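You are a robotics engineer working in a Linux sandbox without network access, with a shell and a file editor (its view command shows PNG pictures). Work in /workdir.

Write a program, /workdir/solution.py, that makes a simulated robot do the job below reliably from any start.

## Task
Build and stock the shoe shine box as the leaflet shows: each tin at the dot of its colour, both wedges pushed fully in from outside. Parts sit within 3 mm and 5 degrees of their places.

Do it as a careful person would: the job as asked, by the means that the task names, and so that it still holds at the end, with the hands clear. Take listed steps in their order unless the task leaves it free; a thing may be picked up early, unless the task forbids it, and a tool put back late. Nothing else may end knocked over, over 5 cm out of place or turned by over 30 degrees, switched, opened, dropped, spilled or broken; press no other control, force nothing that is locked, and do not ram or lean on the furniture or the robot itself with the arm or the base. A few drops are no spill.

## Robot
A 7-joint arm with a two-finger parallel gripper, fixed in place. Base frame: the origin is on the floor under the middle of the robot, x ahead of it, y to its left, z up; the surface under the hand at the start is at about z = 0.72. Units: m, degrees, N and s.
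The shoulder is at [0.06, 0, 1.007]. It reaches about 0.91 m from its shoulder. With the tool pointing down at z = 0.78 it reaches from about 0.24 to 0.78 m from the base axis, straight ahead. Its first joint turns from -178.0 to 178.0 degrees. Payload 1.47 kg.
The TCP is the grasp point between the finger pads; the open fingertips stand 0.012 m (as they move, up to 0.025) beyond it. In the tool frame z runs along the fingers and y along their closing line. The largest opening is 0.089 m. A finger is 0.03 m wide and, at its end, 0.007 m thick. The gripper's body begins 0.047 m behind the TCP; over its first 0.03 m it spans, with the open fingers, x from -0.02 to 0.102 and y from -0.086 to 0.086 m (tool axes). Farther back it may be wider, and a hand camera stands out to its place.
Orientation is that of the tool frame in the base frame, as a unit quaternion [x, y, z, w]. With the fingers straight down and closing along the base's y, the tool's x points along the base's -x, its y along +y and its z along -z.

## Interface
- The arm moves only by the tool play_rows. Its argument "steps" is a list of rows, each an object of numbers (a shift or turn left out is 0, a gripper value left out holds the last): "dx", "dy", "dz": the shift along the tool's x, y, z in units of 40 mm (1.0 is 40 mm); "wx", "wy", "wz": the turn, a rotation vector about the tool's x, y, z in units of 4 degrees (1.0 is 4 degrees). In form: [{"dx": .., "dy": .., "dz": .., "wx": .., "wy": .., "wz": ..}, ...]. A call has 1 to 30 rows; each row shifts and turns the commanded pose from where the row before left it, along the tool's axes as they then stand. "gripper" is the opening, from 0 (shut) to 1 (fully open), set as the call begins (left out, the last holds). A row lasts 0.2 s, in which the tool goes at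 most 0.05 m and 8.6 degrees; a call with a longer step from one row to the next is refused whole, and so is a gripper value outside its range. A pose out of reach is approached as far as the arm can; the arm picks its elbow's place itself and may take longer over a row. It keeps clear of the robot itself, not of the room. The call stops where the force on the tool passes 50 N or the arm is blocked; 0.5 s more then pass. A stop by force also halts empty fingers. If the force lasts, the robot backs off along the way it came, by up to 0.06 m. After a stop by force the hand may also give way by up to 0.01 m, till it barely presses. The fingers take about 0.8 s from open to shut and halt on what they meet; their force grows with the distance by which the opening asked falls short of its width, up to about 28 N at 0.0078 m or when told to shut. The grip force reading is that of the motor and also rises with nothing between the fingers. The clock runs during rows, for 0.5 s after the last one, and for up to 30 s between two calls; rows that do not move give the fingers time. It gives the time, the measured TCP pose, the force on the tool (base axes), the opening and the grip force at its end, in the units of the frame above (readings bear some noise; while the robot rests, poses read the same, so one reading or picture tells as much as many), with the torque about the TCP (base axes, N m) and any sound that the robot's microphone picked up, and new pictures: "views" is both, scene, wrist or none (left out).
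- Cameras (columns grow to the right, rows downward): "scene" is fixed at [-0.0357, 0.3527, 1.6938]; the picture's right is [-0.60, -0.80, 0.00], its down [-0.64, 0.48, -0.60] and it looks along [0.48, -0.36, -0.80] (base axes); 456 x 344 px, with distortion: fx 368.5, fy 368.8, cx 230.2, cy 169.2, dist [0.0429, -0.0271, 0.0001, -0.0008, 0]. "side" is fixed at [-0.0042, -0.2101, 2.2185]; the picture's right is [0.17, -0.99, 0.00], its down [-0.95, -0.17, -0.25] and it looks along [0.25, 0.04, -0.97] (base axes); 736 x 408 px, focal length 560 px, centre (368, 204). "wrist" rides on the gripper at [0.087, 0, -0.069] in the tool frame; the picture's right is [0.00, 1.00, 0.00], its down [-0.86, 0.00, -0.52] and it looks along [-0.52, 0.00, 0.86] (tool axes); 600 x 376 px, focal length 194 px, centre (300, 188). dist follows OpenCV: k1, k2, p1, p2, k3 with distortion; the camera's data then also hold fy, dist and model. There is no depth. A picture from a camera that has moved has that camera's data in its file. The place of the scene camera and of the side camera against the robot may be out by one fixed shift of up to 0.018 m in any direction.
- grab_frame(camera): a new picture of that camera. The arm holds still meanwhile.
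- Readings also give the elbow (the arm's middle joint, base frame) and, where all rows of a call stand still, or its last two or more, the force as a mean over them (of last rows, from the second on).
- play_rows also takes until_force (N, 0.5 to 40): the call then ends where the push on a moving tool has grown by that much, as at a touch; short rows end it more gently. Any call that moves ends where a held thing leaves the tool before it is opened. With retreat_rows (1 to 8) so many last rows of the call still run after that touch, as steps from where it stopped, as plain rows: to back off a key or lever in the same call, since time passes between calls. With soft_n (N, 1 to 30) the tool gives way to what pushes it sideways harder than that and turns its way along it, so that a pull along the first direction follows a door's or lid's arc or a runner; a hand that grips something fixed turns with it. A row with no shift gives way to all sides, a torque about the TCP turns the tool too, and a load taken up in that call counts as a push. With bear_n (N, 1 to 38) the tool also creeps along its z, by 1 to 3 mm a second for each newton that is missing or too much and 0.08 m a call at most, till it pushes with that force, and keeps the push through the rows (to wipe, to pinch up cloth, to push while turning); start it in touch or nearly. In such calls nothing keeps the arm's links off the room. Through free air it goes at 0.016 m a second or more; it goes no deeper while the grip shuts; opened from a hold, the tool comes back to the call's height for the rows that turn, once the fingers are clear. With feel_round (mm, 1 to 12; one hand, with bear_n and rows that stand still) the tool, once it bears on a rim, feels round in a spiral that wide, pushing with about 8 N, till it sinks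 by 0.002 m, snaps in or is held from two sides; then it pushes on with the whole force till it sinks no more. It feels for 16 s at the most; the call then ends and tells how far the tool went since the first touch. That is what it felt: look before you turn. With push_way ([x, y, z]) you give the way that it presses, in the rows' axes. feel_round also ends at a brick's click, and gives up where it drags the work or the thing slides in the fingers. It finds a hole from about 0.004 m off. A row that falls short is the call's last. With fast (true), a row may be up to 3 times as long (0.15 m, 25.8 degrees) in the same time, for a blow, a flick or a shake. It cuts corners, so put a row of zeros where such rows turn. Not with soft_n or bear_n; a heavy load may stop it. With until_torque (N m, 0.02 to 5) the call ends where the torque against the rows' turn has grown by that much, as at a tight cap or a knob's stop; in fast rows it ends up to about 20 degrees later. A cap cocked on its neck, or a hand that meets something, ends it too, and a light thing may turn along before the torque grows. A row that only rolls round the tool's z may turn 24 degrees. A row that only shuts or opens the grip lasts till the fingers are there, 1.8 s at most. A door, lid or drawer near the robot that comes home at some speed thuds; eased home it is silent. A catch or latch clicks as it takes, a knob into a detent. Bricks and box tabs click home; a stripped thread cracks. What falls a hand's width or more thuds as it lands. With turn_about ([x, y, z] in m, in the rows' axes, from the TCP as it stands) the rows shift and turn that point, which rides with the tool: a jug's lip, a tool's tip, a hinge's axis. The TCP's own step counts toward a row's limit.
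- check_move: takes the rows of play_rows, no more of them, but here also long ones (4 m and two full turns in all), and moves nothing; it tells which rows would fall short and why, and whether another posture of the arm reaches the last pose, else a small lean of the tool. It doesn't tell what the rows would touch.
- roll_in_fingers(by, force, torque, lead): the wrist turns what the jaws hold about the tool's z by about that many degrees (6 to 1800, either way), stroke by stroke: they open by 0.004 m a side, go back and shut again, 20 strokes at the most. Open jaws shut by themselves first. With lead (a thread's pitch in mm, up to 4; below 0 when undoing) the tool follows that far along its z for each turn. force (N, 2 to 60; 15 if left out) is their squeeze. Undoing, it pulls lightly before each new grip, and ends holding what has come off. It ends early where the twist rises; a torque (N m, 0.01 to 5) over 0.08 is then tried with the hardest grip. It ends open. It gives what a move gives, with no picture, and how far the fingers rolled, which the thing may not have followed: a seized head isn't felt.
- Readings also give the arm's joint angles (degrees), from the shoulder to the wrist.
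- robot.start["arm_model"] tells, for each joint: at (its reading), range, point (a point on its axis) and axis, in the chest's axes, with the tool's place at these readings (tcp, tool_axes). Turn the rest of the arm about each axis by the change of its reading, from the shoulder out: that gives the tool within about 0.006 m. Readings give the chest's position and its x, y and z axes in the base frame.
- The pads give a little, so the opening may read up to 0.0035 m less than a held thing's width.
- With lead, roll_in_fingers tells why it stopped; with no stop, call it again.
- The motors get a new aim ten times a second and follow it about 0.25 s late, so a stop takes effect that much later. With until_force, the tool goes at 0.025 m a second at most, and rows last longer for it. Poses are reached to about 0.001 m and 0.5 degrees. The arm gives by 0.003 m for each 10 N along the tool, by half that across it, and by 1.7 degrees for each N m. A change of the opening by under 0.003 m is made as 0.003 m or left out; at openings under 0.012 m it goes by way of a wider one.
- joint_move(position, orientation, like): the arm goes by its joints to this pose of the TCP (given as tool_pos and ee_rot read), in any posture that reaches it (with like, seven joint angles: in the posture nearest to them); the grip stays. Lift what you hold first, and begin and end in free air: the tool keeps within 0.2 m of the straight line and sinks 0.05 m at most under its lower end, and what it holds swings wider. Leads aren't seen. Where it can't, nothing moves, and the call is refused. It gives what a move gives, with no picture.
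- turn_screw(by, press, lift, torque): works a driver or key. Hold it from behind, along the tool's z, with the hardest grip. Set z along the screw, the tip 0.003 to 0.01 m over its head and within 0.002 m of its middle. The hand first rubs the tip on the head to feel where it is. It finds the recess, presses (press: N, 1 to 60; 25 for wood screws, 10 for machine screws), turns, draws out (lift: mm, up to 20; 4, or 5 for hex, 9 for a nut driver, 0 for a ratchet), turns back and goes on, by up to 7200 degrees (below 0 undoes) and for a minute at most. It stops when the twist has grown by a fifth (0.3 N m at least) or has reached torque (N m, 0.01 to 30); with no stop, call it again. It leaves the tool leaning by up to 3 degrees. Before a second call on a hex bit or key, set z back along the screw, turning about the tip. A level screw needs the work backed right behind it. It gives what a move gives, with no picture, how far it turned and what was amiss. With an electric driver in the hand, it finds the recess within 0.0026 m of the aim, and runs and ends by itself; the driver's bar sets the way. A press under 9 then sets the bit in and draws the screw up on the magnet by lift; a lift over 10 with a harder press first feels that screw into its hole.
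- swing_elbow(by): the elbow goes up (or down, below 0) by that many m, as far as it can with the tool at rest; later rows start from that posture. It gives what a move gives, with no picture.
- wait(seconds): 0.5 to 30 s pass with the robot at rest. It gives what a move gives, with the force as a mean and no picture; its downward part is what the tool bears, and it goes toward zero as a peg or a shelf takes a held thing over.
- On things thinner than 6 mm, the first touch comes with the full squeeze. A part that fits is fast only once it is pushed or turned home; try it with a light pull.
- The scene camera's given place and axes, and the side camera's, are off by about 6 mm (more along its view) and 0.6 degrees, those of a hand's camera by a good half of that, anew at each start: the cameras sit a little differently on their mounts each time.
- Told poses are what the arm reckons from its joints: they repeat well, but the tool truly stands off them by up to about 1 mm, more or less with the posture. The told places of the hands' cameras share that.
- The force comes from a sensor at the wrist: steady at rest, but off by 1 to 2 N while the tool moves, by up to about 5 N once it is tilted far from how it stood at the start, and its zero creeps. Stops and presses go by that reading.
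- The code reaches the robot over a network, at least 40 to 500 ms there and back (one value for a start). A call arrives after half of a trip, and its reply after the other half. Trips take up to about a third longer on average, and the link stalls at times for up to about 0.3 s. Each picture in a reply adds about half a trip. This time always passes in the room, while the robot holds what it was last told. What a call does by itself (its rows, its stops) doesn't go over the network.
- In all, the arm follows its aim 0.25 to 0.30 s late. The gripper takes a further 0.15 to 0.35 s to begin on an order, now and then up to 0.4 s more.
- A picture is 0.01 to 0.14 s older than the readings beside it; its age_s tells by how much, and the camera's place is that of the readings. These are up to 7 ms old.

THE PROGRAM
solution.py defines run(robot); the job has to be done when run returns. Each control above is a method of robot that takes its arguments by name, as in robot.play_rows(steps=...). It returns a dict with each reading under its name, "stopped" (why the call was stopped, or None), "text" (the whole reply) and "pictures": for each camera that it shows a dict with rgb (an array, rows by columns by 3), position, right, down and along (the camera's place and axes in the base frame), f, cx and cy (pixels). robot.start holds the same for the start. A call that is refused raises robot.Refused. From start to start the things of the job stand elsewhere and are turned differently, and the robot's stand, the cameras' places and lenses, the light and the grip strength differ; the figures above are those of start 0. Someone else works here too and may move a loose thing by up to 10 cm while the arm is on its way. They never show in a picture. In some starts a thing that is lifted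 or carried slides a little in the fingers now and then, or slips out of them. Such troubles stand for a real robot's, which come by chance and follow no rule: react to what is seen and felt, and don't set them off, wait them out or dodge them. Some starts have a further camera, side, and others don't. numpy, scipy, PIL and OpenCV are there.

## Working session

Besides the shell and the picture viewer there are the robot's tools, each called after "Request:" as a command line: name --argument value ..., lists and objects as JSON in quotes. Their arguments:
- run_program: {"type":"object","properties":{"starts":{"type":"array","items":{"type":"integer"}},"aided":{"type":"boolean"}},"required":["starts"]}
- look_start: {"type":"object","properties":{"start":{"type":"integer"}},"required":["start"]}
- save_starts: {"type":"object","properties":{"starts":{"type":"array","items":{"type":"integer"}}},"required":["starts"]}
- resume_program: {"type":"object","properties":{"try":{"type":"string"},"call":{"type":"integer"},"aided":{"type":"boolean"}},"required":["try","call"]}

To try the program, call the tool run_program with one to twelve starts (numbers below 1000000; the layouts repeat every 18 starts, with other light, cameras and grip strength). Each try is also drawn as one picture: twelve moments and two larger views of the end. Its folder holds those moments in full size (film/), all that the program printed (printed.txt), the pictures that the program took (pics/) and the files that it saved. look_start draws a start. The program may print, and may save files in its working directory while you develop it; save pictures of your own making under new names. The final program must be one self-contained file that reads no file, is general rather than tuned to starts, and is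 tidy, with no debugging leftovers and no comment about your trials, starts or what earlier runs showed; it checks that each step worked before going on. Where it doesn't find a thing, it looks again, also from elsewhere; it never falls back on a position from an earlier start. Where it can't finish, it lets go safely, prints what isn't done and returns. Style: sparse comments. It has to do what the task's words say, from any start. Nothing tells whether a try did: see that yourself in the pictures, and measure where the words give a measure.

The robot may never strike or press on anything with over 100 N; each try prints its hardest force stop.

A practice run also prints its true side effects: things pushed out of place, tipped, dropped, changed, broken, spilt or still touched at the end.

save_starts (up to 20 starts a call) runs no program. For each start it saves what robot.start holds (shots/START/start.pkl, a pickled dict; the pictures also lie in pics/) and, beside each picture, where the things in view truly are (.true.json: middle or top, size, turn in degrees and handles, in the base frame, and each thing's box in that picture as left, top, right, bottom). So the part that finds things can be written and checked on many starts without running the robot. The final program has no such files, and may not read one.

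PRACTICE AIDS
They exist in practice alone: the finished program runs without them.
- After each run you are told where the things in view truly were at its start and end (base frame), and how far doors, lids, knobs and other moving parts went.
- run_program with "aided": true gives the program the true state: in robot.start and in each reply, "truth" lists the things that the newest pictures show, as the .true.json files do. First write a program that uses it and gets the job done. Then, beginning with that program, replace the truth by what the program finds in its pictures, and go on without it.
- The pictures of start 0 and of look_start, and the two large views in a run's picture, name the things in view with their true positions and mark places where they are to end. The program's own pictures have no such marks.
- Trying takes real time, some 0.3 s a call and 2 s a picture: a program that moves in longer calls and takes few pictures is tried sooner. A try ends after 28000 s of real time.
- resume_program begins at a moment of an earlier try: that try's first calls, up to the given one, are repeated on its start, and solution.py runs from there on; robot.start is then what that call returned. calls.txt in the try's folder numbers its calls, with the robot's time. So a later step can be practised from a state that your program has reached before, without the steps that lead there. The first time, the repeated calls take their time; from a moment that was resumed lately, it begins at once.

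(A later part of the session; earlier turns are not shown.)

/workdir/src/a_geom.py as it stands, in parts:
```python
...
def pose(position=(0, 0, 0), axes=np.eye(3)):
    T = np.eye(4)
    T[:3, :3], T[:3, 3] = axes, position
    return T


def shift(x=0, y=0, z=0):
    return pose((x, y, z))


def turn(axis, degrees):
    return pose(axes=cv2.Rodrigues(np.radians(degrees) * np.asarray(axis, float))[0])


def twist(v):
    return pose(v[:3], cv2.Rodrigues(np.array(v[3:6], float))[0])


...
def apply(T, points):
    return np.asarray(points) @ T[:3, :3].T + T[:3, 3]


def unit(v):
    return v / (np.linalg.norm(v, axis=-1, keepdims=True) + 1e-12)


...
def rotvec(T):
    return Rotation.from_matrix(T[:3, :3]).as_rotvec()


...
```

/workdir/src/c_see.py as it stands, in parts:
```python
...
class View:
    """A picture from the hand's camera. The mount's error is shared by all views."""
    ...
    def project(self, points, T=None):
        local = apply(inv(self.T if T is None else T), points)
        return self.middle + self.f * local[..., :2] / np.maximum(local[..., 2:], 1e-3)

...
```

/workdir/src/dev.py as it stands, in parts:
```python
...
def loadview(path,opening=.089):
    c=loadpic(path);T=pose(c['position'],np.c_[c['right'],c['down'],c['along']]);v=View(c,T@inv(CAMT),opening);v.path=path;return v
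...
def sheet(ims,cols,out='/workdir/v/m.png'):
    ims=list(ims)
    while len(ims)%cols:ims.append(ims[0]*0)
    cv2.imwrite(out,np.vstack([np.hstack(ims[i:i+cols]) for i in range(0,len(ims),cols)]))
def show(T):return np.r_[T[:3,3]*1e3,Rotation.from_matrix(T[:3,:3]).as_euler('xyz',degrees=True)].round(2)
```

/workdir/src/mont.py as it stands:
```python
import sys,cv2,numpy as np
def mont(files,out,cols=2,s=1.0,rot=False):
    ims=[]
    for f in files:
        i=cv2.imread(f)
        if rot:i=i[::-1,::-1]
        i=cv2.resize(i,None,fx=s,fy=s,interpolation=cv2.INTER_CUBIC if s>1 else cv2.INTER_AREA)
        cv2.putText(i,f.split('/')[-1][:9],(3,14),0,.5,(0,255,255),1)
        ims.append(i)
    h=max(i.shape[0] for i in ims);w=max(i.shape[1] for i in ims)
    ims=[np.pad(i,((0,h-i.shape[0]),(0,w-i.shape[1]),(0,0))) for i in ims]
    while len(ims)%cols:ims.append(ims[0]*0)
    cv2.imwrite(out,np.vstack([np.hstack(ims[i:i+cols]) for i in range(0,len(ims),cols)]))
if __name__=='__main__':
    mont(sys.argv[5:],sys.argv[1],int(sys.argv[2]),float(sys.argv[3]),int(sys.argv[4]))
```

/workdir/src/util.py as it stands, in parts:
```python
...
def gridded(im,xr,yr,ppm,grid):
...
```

View /workdir/v/m.png

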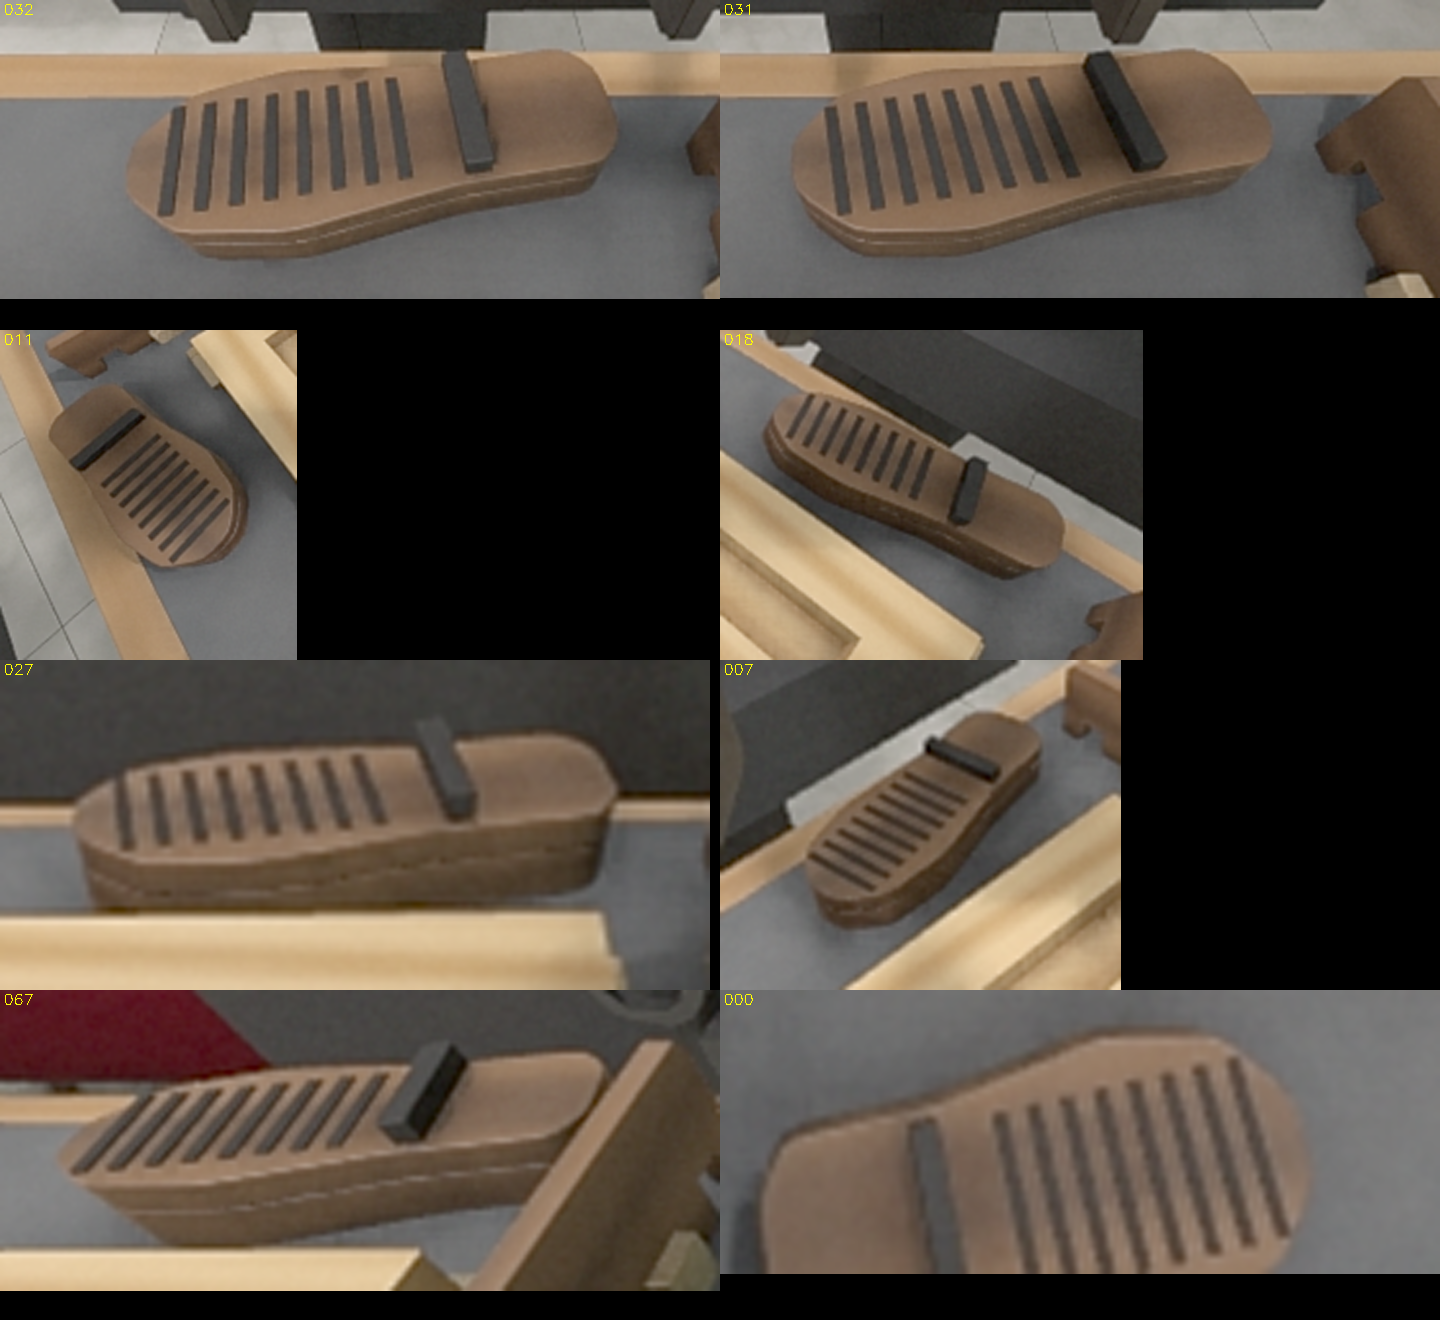

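```bash
cd /workdir; cat > src/t3.py <<'E'
exec(open('/workdir/src/dev.py').read())
from util import gridded
e=np.load('v/e1.npy');View.mount=twist(e[:6])
V={os.path.basename(p)[:3]:loadview(p) for p in sorted(glob.glob('runs/005_start0/pics/*wrist.png'))}
O=shift(.44,-.07,.729)
def orth(v,T,xr,yr,ppm,g=10):
    xs=np.arange(xr[0],xr[1],1/ppm);ys=np.arange(yr[1],yr[0],-1/ppm)
    A,B=np.meshgrid(xs,ys);P=apply(T,np.stack([A,B,0*A],-1)*MM)
    uv=v.project(P).astype('f4');im=cv2.remap(v.rgb[...,::-1],uv[...,0],uv[...,1],cv2.INTER_CUBIC)
    return gridded((255*(im/255)**.65).astype('u1'),xr,yr,ppm,g)
if __name__=='__main__':
    T=O@shift(-.149,.099,float(sys.argv[1]))@turn(Z,-80)
    sheet([orth(V[k],T,(-80,80),(-35,35),5) for k in ('032','031','011','018','027','067')],2)
E
python src/t3.py .0209
```

```text
(no output)
```

View /workdir/v/m.png

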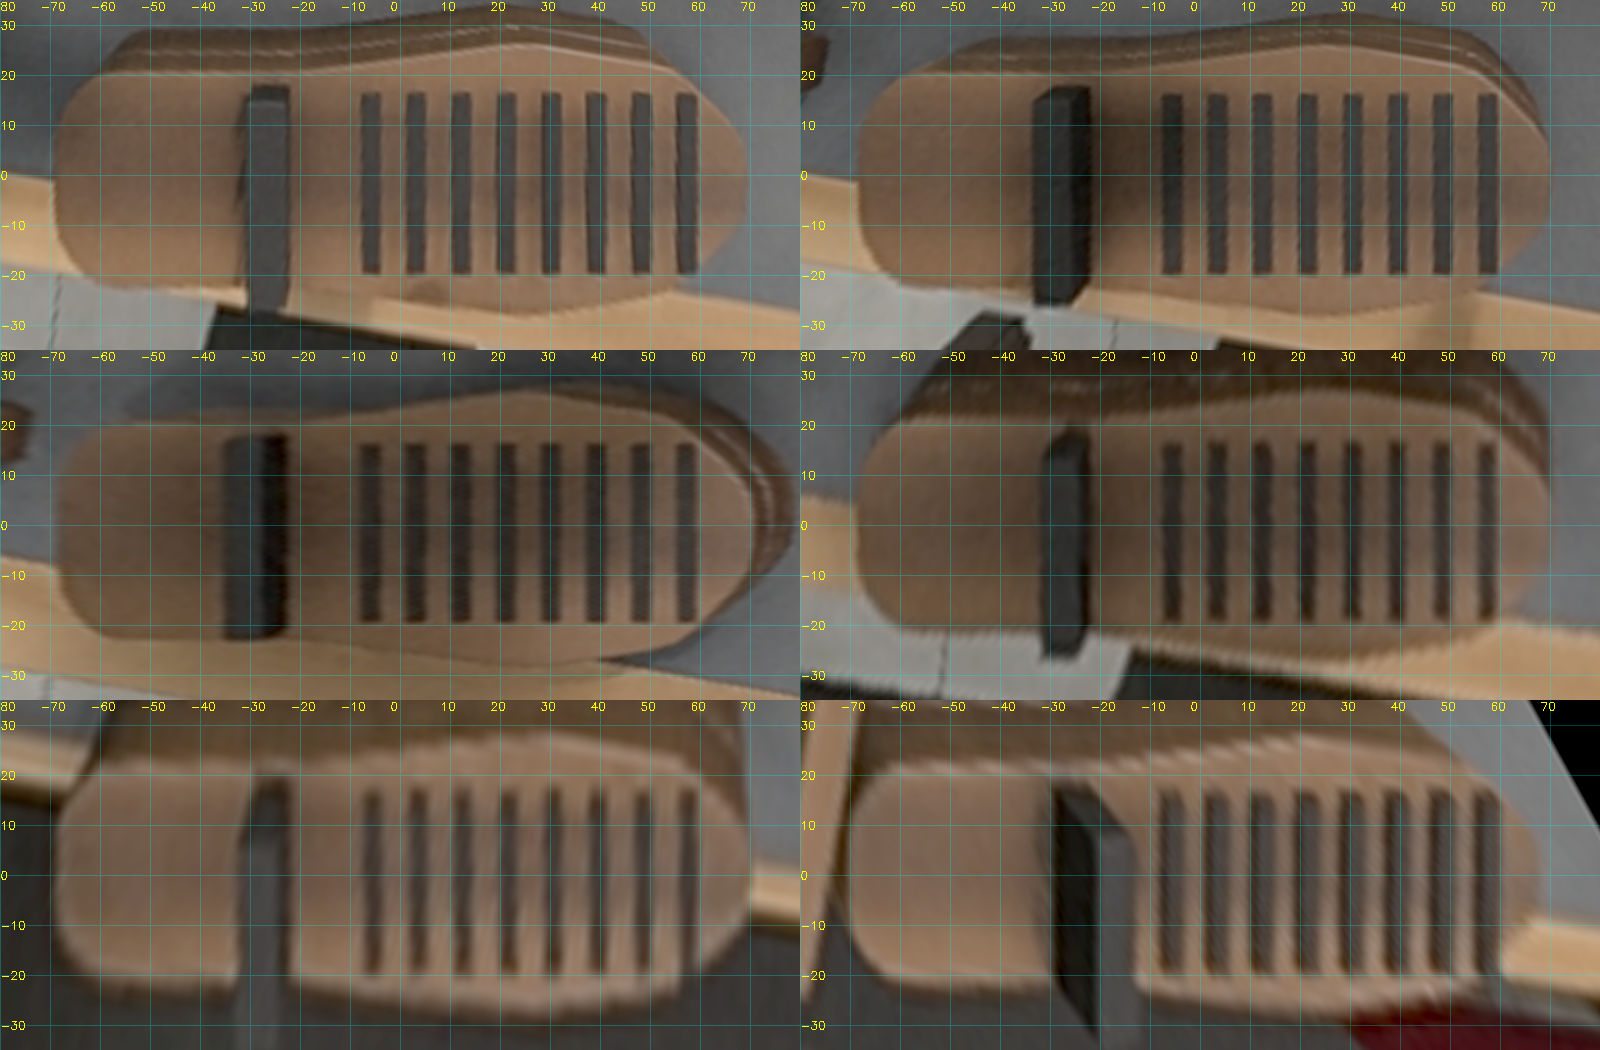

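```bash
cd /workdir; cat > /tmp/a.py <<'E'
import pickle,numpy as np
for s in range(18):
    d=pickle.load(open(f'shots/{s}/start.pkl','rb'))
    w=d['pictures']['wrist']
    if s==0:print(list(d),list(w),d['arm_model'])
    print(s,d['chest position'],np.round(d['chest axes'][0],3),d['tool_pos'],np.round(d['ee_rot'],2),d['joint angles'],{k:w[k] for k in w if k in('f','cx','cy','dist','fy')},w['rgb'].shape,list(d['pictures']))
E
python /tmp/a.py
```

```text
['stopped', 'text', 'time_s', 'tool_pos', 'ee_rot', 'force', 'ft_torque', 'opening', 'grip_force', 'joint angles', 'elbow', 'chest position', 'chest axes', 'pictures', 'arm_model'] ['position', 'right', 'down', 'along', 'f', 'cx', 'cy', 'age_s', 'rgb'] {'at': [92.51, -38.24, -58.27, 112.83, -31.69, 89.65, -139.05], 'range': [[-175.0, 175.0], [-116.0, 118.0], [-175.0, 175.0], [-3.0, 181.0], [-175.0, 175.0], [-95.0, 178.0], [-175.0, 175.0]], 'point': [[0.06, 0.0, 0.0], [0.06, 0.0, 0.0], [0.0679, -0.1812, 0.2301], [0.1116, -0.1575, 0.2472], [0.3974, 0.036, 0.3115], [0.3974, 0.036, 0.3115], [0.4549, 0.086, 0.2146]], 'axis': [[0.0, 0.0, 1.0], [-0.999, -0.0438, 0.0], [0.0271, -0.6183, 0.7855], [-0.5547, 0.6444, 0.5264], [0.7559, 0.6546, -0.0047], [-0.6546, 0.7559, 0.0012], [0.0002, 0.0018, -1.0]], 'slides': [False, False, False, False, False, False, False], 'tcp': [0.455, 0.0862, 0.0648], 'tool_axes': [[-1.0, 0.001, -0.0002], [0.001, 1.0, 0.0018], [0.0002, 0.0018, -1.0]]}
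0 [-0.0001, -0.0, 1.0071] [ 1. -0.  0.] [0.455, 0.0861, 1.0718] [0. 1. 0. 0.] [92.5, -38.2, -58.3, 112.8, -31.7, 89.7, -139.1] {'f': 194.1, 'cx': 300.0, 'cy': 188.0} (376, 600, 3) ['scene', 'wrist', 'side']
1 [-0.0, 0.0001, 1.0069] [1. 0. 0.] [0.2111, 0.3984, 1.0187] [0. 1. 0. 0.] [68.8, -9.9, 0.5, 119.1, 0.0, 70.8, -110.8] {'f': 194.1, 'cx': 300.0, 'cy': 188.0} (376, 600, 3) ['scene', 'wrist', 'side']
2 [0.0001, 0.0002, 1.007] [1. 0. 0.] [0.137, 0.4303, 1.0257] [-0.  1.  0. -0.] [78.2, -7.9, 1.6, 115.9, 0.3, 72.1, -100.4] {'f': 194.1, 'cx': 300.0, 'cy': 188.0} (376, 600, 3) ['scene', 'wrist', 'side']
3 [-0.0001, 0.0001, 1.007] [1. 0. 0.] [0.3982, 0.3557, 1.0603] [0. 1. 0. 0.] [45.1, 2.2, 1.4, 99.0, -0.1, 78.8, -133.5] {'f': 194.1, 'cx': 300.0, 'cy': 188.0} (376, 600, 3) ['scene', 'wrist', 'side']
4 [0.0, -0.0, 1.0068] [1. 0. 0.] [0.4569, 0.0726, 1.0451] [0. 1. 0. 0.] [92.1, -41.5, -60.1, 116.9, -35.0, 87.4, -138.6] {'f': 194.1, 'cx': 300.0, 'cy': 188.0} (376, 600, 3) ['scene', 'wrist', 'side']
5 [0.0, 0.0001, 1.0071] [ 1. -0.  0.] [0.4515, -0.102, 1.0657] [0. 1. 0. 0.] [-99.6, -43.4, 59.5, 113.1, 36.3, 92.0, 132.9] {'f': 194.1, 'cx': 300.0, 'cy': 188.0} (376, 600, 3) ['scene', 'wrist', 'side']
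6 [-0.0, -0.0002, 1.007] [1. 0. 0.] [0.4111, 0.1656, 1.0002] [0. 1. 0. 0.] [73.1, -23.4, -41.7, 128.2, -16.3, 70.4, -140.6] {'f': 194.1, 'cx': 300.0, 'cy': 188.0} (376, 600, 3) ['scene', 'wrist', 'side']
7 [-0.0001, 0.0, 1.0071] [1. 0. 0.] [0.2561, 0.3444, 1.0692] [-0.  1.  0. -0.] [60.2, -16.0, 0.0, 116.7, 0.2, 79.5, -119.9] {'f': 194.1, 'cx': 300.0, 'cy': 188.0} (376, 600, 3) ['scene', 'wrist', 'side']
8 [0.0, -0.0, 1.007] [1. 0. 0.] [0.3906, 0.0315, 1.065] [0. 1. 0. 0.] [74.7, -49.0, -45.0, 125.3, -32.3, 93.1, -140.6] {'f': 194.1, 'cx': 300.0, 'cy': 188.0} (376, 600, 3) ['scene', 'wrist', 'side']
9 [-0.0, 0.0, 1.0071] [ 1. -0.  0.] [0.4041, 0.2984, 1.05] [ 0.  1. -0.  0.] [41.4, -4.7, -0.5, 108.4, -0.1, 76.3, -139.0] {'f': 194.1, 'cx': 300.0, 'cy': 188.0} (376, 600, 3) ['scene', 'wrist', 'side']
10 [0.0001, 0.0, 1.007] [1. 0. 0.] [0.3896, 0.0388, 1.0762] [0. 1. 0. 0.] [75.6, -48.0, -44.1, 123.5, -31.3, 94.4, -140.0] {'f': 194.1, 'cx': 300.0, 'cy': 188.0} (376, 600, 3) ['scene', 'wrist', 'side']
11 [0.0001, -0.0001, 1.0069] [ 1. -0.  0.] [0.3924, 0.1593, 1.0728] [0. 1. 0. 0.] [74.2, -28.7, -37.5, 120.1, -17.2, 83.6, -137.8] {'f': 194.1, 'cx': 300.0, 'cy': 188.0} (376, 600, 3) ['scene', 'wrist', 'side']
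12 [0.0, 0.0, 1.0069] [1. 0. 0.] [0.3101, 0.3268, 0.9998] [-0.  1.  0.  0.] [52.0, -12.3, 0.5, 124.5, 0.1, 67.8, -127.6] {'f': 194.1, 'cx': 300.0, 'cy': 188.0} (376, 600, 3) ['scene', 'wrist', 'side']
13 [0.0003, 0.0001, 1.0069] [ 1. -0.  0.] [0.4085, 0.05, 1.0761] [ 0.  1. -0.  0.] [81.7, -46.4, -48.1, 120.3, -32.9, 94.1, -138.5] {'f': 194.1, 'cx': 300.0, 'cy': 188.0} (376, 600, 3) ['scene', 'wrist', 'side']
14 [-0.0001, 0.0001, 1.0071] [ 1. -0.  0.] [0.309, -0.3442, 0.9876] [0. 1. 0. 0.] [-52.0, -9.2, -2.0, 123.5, -0.3, 65.7, 126.2] {'f': 194.1, 'cx': 300.0, 'cy': 188.0} (376, 600, 3) ['scene', 'wrist', 'side']
15 [0.0002, 0.0, 1.0069] [1. 0. 0.] [0.4485, 0.1147, 1.0262] [0. 1. 0. 0.] [96.2, -39.5, -61.2, 119.7, -34.2, 83.3, -133.8] {'f': 194.1, 'cx': 300.0, 'cy': 188.0} (376, 600, 3) ['scene', 'wrist', 'side']
16 [-0.0001, 0.0, 1.0071] [ 1. -0.  0.] [0.4281, 0.1491, 1.0075] [0. 1. 0. 0.] [70.5, -21.4, -42.4, 125.6, -15.1, 71.2, -144.8] {'f': 194.1, 'cx': 300.0, 'cy': 188.0} (376, 600, 3) ['scene', 'wrist', 'side']
17 [-0.0001, -0.0002, 1.007] [1. 0. 0.] [0.3948, 0.1474, 1.0615] [0. 1. 0. 0.] [73.5, -30.2, -38.5, 122.6, -18.5, 82.2, -138.4] {'f': 194.1, 'cx': 300.0, 'cy': 188.0} (376, 600, 3) ['scene', 'wrist', 'side']
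```

```bash
cd /workdir; cat > src/d_arm.py <<'E'


# ---------------------------------------------------------------- the arm

SHOULDER = np.array([0.06, 0, 1.007])
JOINT_POINTS = SHOULDER + MM * np.array([(0, 0, 0), (0, 0, 0), (0, 0, 293), (52.5, 0, 293), (-25, 0, 635.5),
                                         (-25, 0, 635.5), (-101, 0, 732.5)])
STRETCHED = pose(SHOULDER + (-0.101, 0, 0.8823), np.diag([-1, -1, 1]))
JOINT_LIMITS = np.array([(-165, 165), (-100, 105), (-1, 1), (40, 172), (-150, 150), (14, 135), (-165, 165)])
FULL_OPENING = 0.089


class Trouble(Exception):
    """A step did not go as planned."""


def tool_at(joints):
    T = np.eye(4)
    for point, axis, q in zip(JOINT_POINTS, (Z, Y, Z, Y, Z, Y, Z), joints):
        T = T @ pose(point) @ turn(axis, q) @ pose(-point)
    return T @ STRETCHED


def postures(tools):
    """Joint angles with the elbow straight up for each tool pose; NaN where there are none."""
    tools = np.reshape(tools, (-1, 4, 4))
    tcp, x, z = tools[:, :3, 3] - SHOULDER, tools[:, :3, 0], tools[:, :3, 2]
    upper, fore = np.hypot(0.0525, 0.293), np.hypot(0.0775, 0.3425)
    upper_lean, fore_lean = np.arctan2(0.0525, 0.293), np.arctan2(-0.0775, 0.3425)
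    forearm = unit((tcp - 0.2468 * z) * (1, 1, 0))
    for _ in range(14):
        y6 = unit(np.cross(forearm, z))
        x6 = np.cross(y6, z)
        wrist = tcp + 0.076 * x6 - 0.2468 * z
        out = unit(wrist * (1, 1, 0))
        cosine = ((wrist ** 2).sum(1) - upper ** 2 - fore ** 2) / (2 * upper * fore)
        bend = np.arccos(np.clip(cosine, -1, 1))
        q2 = (np.arctan2((wrist * out).sum(1), wrist[:, 2]) - upper_lean
              - np.arctan2(fore * np.sin(bend), upper + fore * np.cos(bend)))
        q4 = bend + upper_lean - fore_lean
        before, forearm = forearm, np.sin(q2 + q4)[:, None] * out + np.cos(q2 + q4)[:, None] * Z

    def between(a, b, axis):
        return np.arctan2((np.cross(a, b) * axis).sum(1), (a * b).sum(1))

    joints = np.degrees(np.c_[np.arctan2(out[:, 1], out[:, 0]), q2, 0 * q2, q4, between(np.cross(Z, out), y6, forearm),
                              between(forearm, z, y6), between(-x6, x, z)])
    valid = ((joints > JOINT_LIMITS[:, 0]) & (joints < JOINT_LIMITS[:, 1])).all(1)
    joints[~valid | (np.linalg.norm(before - forearm, axis=1) > 0.003)] = np.nan
    return joints


def reachable(tools):
    return not np.isnan(postures(tools)).any()


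class Arm:
    """Wraps the robot's controls, and keeps the commanded pose from which rows start."""

    def __init__(self, robot):
        self.robot = robot
        self.read(robot.start)
        self.aim = self.tool

    def read(self, reply):
        self.tool = pose(reply["tool_pos"], Rotation.from_quat(reply["ee_rot"]).as_matrix())
        self.joints, self.opening = np.array(reply["joint angles"], float), reply["opening"]
        self.force, self.stopped = np.array(reply["force"], float), reply["stopped"]
        self.reply = reply

    def slide(self, goal, step=0.04, **options):
        """Goes straight to the goal. Returns whether it got there without a stop."""
        way, spin = goal[:3, 3] - self.aim[:3, 3], rotvec(inv(self.aim) @ goal)
        n = int(max(np.linalg.norm(way) / step, np.degrees(np.linalg.norm(spin)) / 6)) + 1
        rows = []
        for i in range(n):
            axes = (self.aim @ twist(np.r_[0, 0, 0, spin * i / n]))[:3, :3]
            values = np.r_[way @ axes / 0.04, np.degrees(spin) / 4] / n
            rows.append(dict(zip(("dx", "dy", "dz", "wx", "wy", "wz"), values.tolist())))
        for i in range(0, n, 30):
            self.read(self.robot.play_rows(steps=rows[i:i + 30], **options))
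            if self.stopped:
                break
        self.aim = self.tool if self.stopped else goal
        return not self.stopped

    def swing(self, joints, goal):
        self.read(self.robot.joint_move(position=goal[:3, 3].tolist(), like=joints.tolist(),
                                        orientation=Rotation.from_matrix(goal[:3, :3]).as_quat().tolist()))
        self.aim = self.tool if self.stopped else goal
        return not self.stopped

    def grip(self, opening):
        self.read(self.robot.play_rows(steps=[{}], gripper=float(np.clip(opening / FULL_OPENING, 0, 1))))

    def look(self):
        return View(self.robot.grab_frame(camera="wrist")["pictures"]["wrist"], self.tool, self.opening)
E
cat > /tmp/a.py <<'E'
exec(open('/workdir/src/dev.py').read())
import time
rng=np.random.default_rng(0);bad=0;err=[]
Q=rng.uniform([-90,-30,0,45,-60,20,-160],[90,70,0,160,60,120,160],(2000,7));Ts=np.array([tool_at(q) for q in Q])
t=time.time();J=postures(Ts);print(time.time()-t)
ok=~np.isnan(J[:,0]);print(ok.mean());e=np.abs(J-Q).max(1);print(np.percentile(e[ok],[50,90,99]))
print(max(np.abs(tool_at(j)-T).max() for j,T in zip(J[ok],Ts[ok])))
print(Q[~ok][:10].round())
d=pickle.load(open('shots/3/start.pkl','rb'));print(show(tool_at(d['joint angles'])),d['tool_pos'],d['ee_rot'],d['pictures']['wrist']['right'],d['pictures']['wrist']['position'])
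E
python /tmp/a.py; grep -n "grab_frame\|joint_move" runs/005_start0/calls.txt | head; head -c 1500 runs/006_start0/calls.txt
```

```text
0.0070972442626953125
0.9785
[0.   0.   0.04]
0.002157610653843234
[[   7.  -19.    0.   45.   29.  105. -116.]
 [ -77.  -28.    0.   67.   57.   31.  -15.]
 [  81.  -27.    0.   48.   20.   42.   24.]
 [  64.  -30.    0.   80.   15.   45.  -93.]
 [  73.  -29.    0.   56.   45.  116. -149.]
 [  73.  -29.    0.   62.  -32.   93.   81.]
 [  13.  -24.    0.   47.   -9.   62. -133.]
 [  13.  -22.    0.   58.   -1.   23.  -30.]
 [ -79.  -12.    0.   68.  -15.   21.  132.]
 [  44.   34.    0.   47.   56.   21.    9.]]
[ 398.13  355.66 1060.47 -179.97    0.03 -179.98] [0.3982, 0.3557, 1.0603] [0.0, 1.0, 0.0, 0.0] [ 0.001  1.    -0.   ] [0.312 0.356 1.13 ]
1:1 3.3 s joint_move
2:2 3.5 s grab_frame
3:3 4.7 s joint_move
4:4 4.9 s grab_frame
5:5 6.7 s joint_move
6:6 6.8 s grab_frame
7:7 8.6 s joint_move
8:8 8.7 s grab_frame
9:9 10.5 s joint_move
10:10 10.6 s grab_frame
1 3.3 s joint_move
2 5.1 s play_rows
3 6.2 s play_rows
4 7.0 s play_rows
5 7.9 s play_rows
6 8.8 s play_rows
7 9.7 s play_rows
8 10.5 s play_rows
9 11.4 s play_rows
10 12.2 s play_rows
11 13.1 s play_rows
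12 14.3 s play_rows
13 15.6 s play_rows
14 16.4 s play_rows
15 17.9 s play_rows
16 19.0 s wait
17 19.9 s play_rows
18 22.3 s play_rows
19 23.2 s play_rows
20 26.8 s play_rows
21 28.1 s play_rows
22 29.3 s play_rows
23 30.6 s play_rows
24 31.8 s play_rows
25 33.0 s play_rows
26 34.3 s play_rows
27 35.5 s play_rows
28 36.8 s play_rows
29 39.3 s joint_move
30 40.5 s play_rows
31 42.4 s play_rows
32 43.3 s play_rows
33 44.7 s play_rows
34 47.0 s play_rows
35 49.2 s joint_move
36 52.1 s play_rows
37 52.9 s play_rows
38 55.1 s play_rows
39 56.0 s play_rows
40 56.8 s play_rows
41 62.0 s play_rows
42 62.8 s play_rows
43 63.6 s play_rows
44 68.8 s play_rows
45 69.7 s play_rows
46 70.6 s play_rows
47 75.5 s play_rows
48 76.7 s play_rows
49 79.0 s play_rows
50 80.3 s play_rows
51 81.8 s joint_move
52 83.5 s play_rows
53 84.4 s play_rows
54 86.1 s play_rows
55 88.4 s play_rows
56 89.9 s joint_move
57 91.2 s play_rows
58 92.0 s play_rows
59 94.9 s play_rows
60 95.8 s play_rows
61 96.6 s play_rows
62 101.7 s play_rows
63 102.5 s play_rows
64 103.3 s play_rows
65 105.7 s play_rows
66 106.5 s play_rows
67 107.3 s play_rows
68 112.1 s play_rows
69 113.0 s play_rows
70 113.9 s play_rows
71 118.8 s play_rows
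72 120.0 s play_rows
73 121.7 s play_rows
74 123.6 s joint_move
75 125.3 s play_rows
7
```

```bash
cd /workdir; cat > /tmp/a.py <<'E'
import pickle
for s in (0,3,5):
    d=pickle.load(open(f'shots/{s}/start.pkl','rb'));w=d['pictures']['wrist']
    print(d['ee_rot'],w['right'].tolist(),w['position'].tolist())
E
python /tmp/a.py; cat runs/006_start0/pics/056_wrist.json; head -c 1500 runs/006_start0/printed.txt
```

```text
[0.001, 1.0, 0.001, 0.0] [0.0006, 1.0, 0.0025] [0.3684, 0.0866, 1.1419]
[0.0, 1.0, 0.0, 0.0] [0.0007, 1.0, -0.0002] [0.312, 0.3557, 1.1304]
[0.0, 1.0, 0.0, 0.0] [-0.0019, 1.0, 0.0014] [0.3647, -0.1019, 1.1359]
{"position": [0.5552, 0.035, 0.8791], "right": [0.0042, -1.0, 0.0033], "down": [-0.8589, -0.0019, 0.5121], "along": [-0.5121, -0.0051, -0.8589], "f": 194.1, "cx": 300.0, "cy": 188.0, "age_s": 0.033}jgo [-13. -19.  -0. 158.  -0.  42. -13.] [-12.6, -19.4, -0.1, 157.7, -0.4, 41.7, -12.3] [-0.2  0.3 -0.5] 3.3 None
grip 0 0.0 22.7 [0.0, 0.1, 0.1] [0.0, 0.0, 0.0] [365.7 -69.6 849.7] 5.1
rep 2 err [-0.1 -0.6  0.4] [0.23 0.23 0.  ] F [0.1, -0.1, -0.1] [0.02, 0.02, -0.01] None dt 1.1
rep 1 err [-0.6 -0.3  0.2] [-0.57  0.    0.  ] F [0.0, 0.0, 0.2] [0.0, 0.0, 0.0] None dt 0.8
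rep 1 err [0.1 0.6 0.2] [0.11 0.11 0.  ] F [0.1, 0.0, -0.1] [0.01, 0.01, 0.01] None dt 0.9
rep 1 err [ 0.6 -0.5 -0.4] [0.11 0.11 0.  ] F [-0.1, 0.5, 0.1] [-0.06, -0.01, 0.0] None dt 0.9
dict_keys(['stopped', 'text', 'time_s', 'tool_pos', 'ee_rot', 'force', 'ft_torque', 'opening', 'grip_force', 'joint angles', 'elbow', "joints allow a turn about the tool's z of", 'chest position', 'chest axes', 'pictures'])
small 0.0003 1 err [-0.6  0.8 -0.4] [-0.23 -0.34  0.  ] F [-0.2, 0.3, 0.0] [-0.04, -0.02, 0.0] None dt 0.9
small 0.0006 1 err [ 0.4 -0.4  0. ] [0.11 0.11 0.  ] F [0.2, 0.2, 0.0] [-0.03, 0.03, 0.0] None dt 0.8
small 0.0003 1 err [ 0.6  0.  -0.1] [0.11 0.11 0.  ] F [0.3, 0.1, 0.1] [-0.01, 0.05, 0.0] None dt 0.9
small 0 1 err [-0.7 -0.2  0.9] [0.11 0.11 0.  ] F [0.3, 0.0, -0.1] [0.0, 0.04, -0.01] None dt 0.8
small -0.0005 1 err [ 0.1  0.4 -0.4] [-0.23 -0.34  0.  ] F [-0.2, 0.1, 0.1] [-0.01, -0.02, 0.0] None dt 0.9
 3 err [ 0.1 -0.4 -0.2] [0.11 0.11 0.  ] F [0.08, 0.07, -0.04] [0.0, 0.01, 0.0] None dt 1.2
 3 err [ 0.  -0.3 -0.2] [0.11 0.11 0.  ] F [0.08, 0.08, -0.05] [0.0, 0.03, 0.01] None dt 1.3
 1 err [0.1 0
```

```bash
cd /workdir; python src/mont.py v/m.png 2 1.3 1 runs/005_start0/pics/{066,036,057,028,044,021}_wrist.png
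```

```text
(no output)
```

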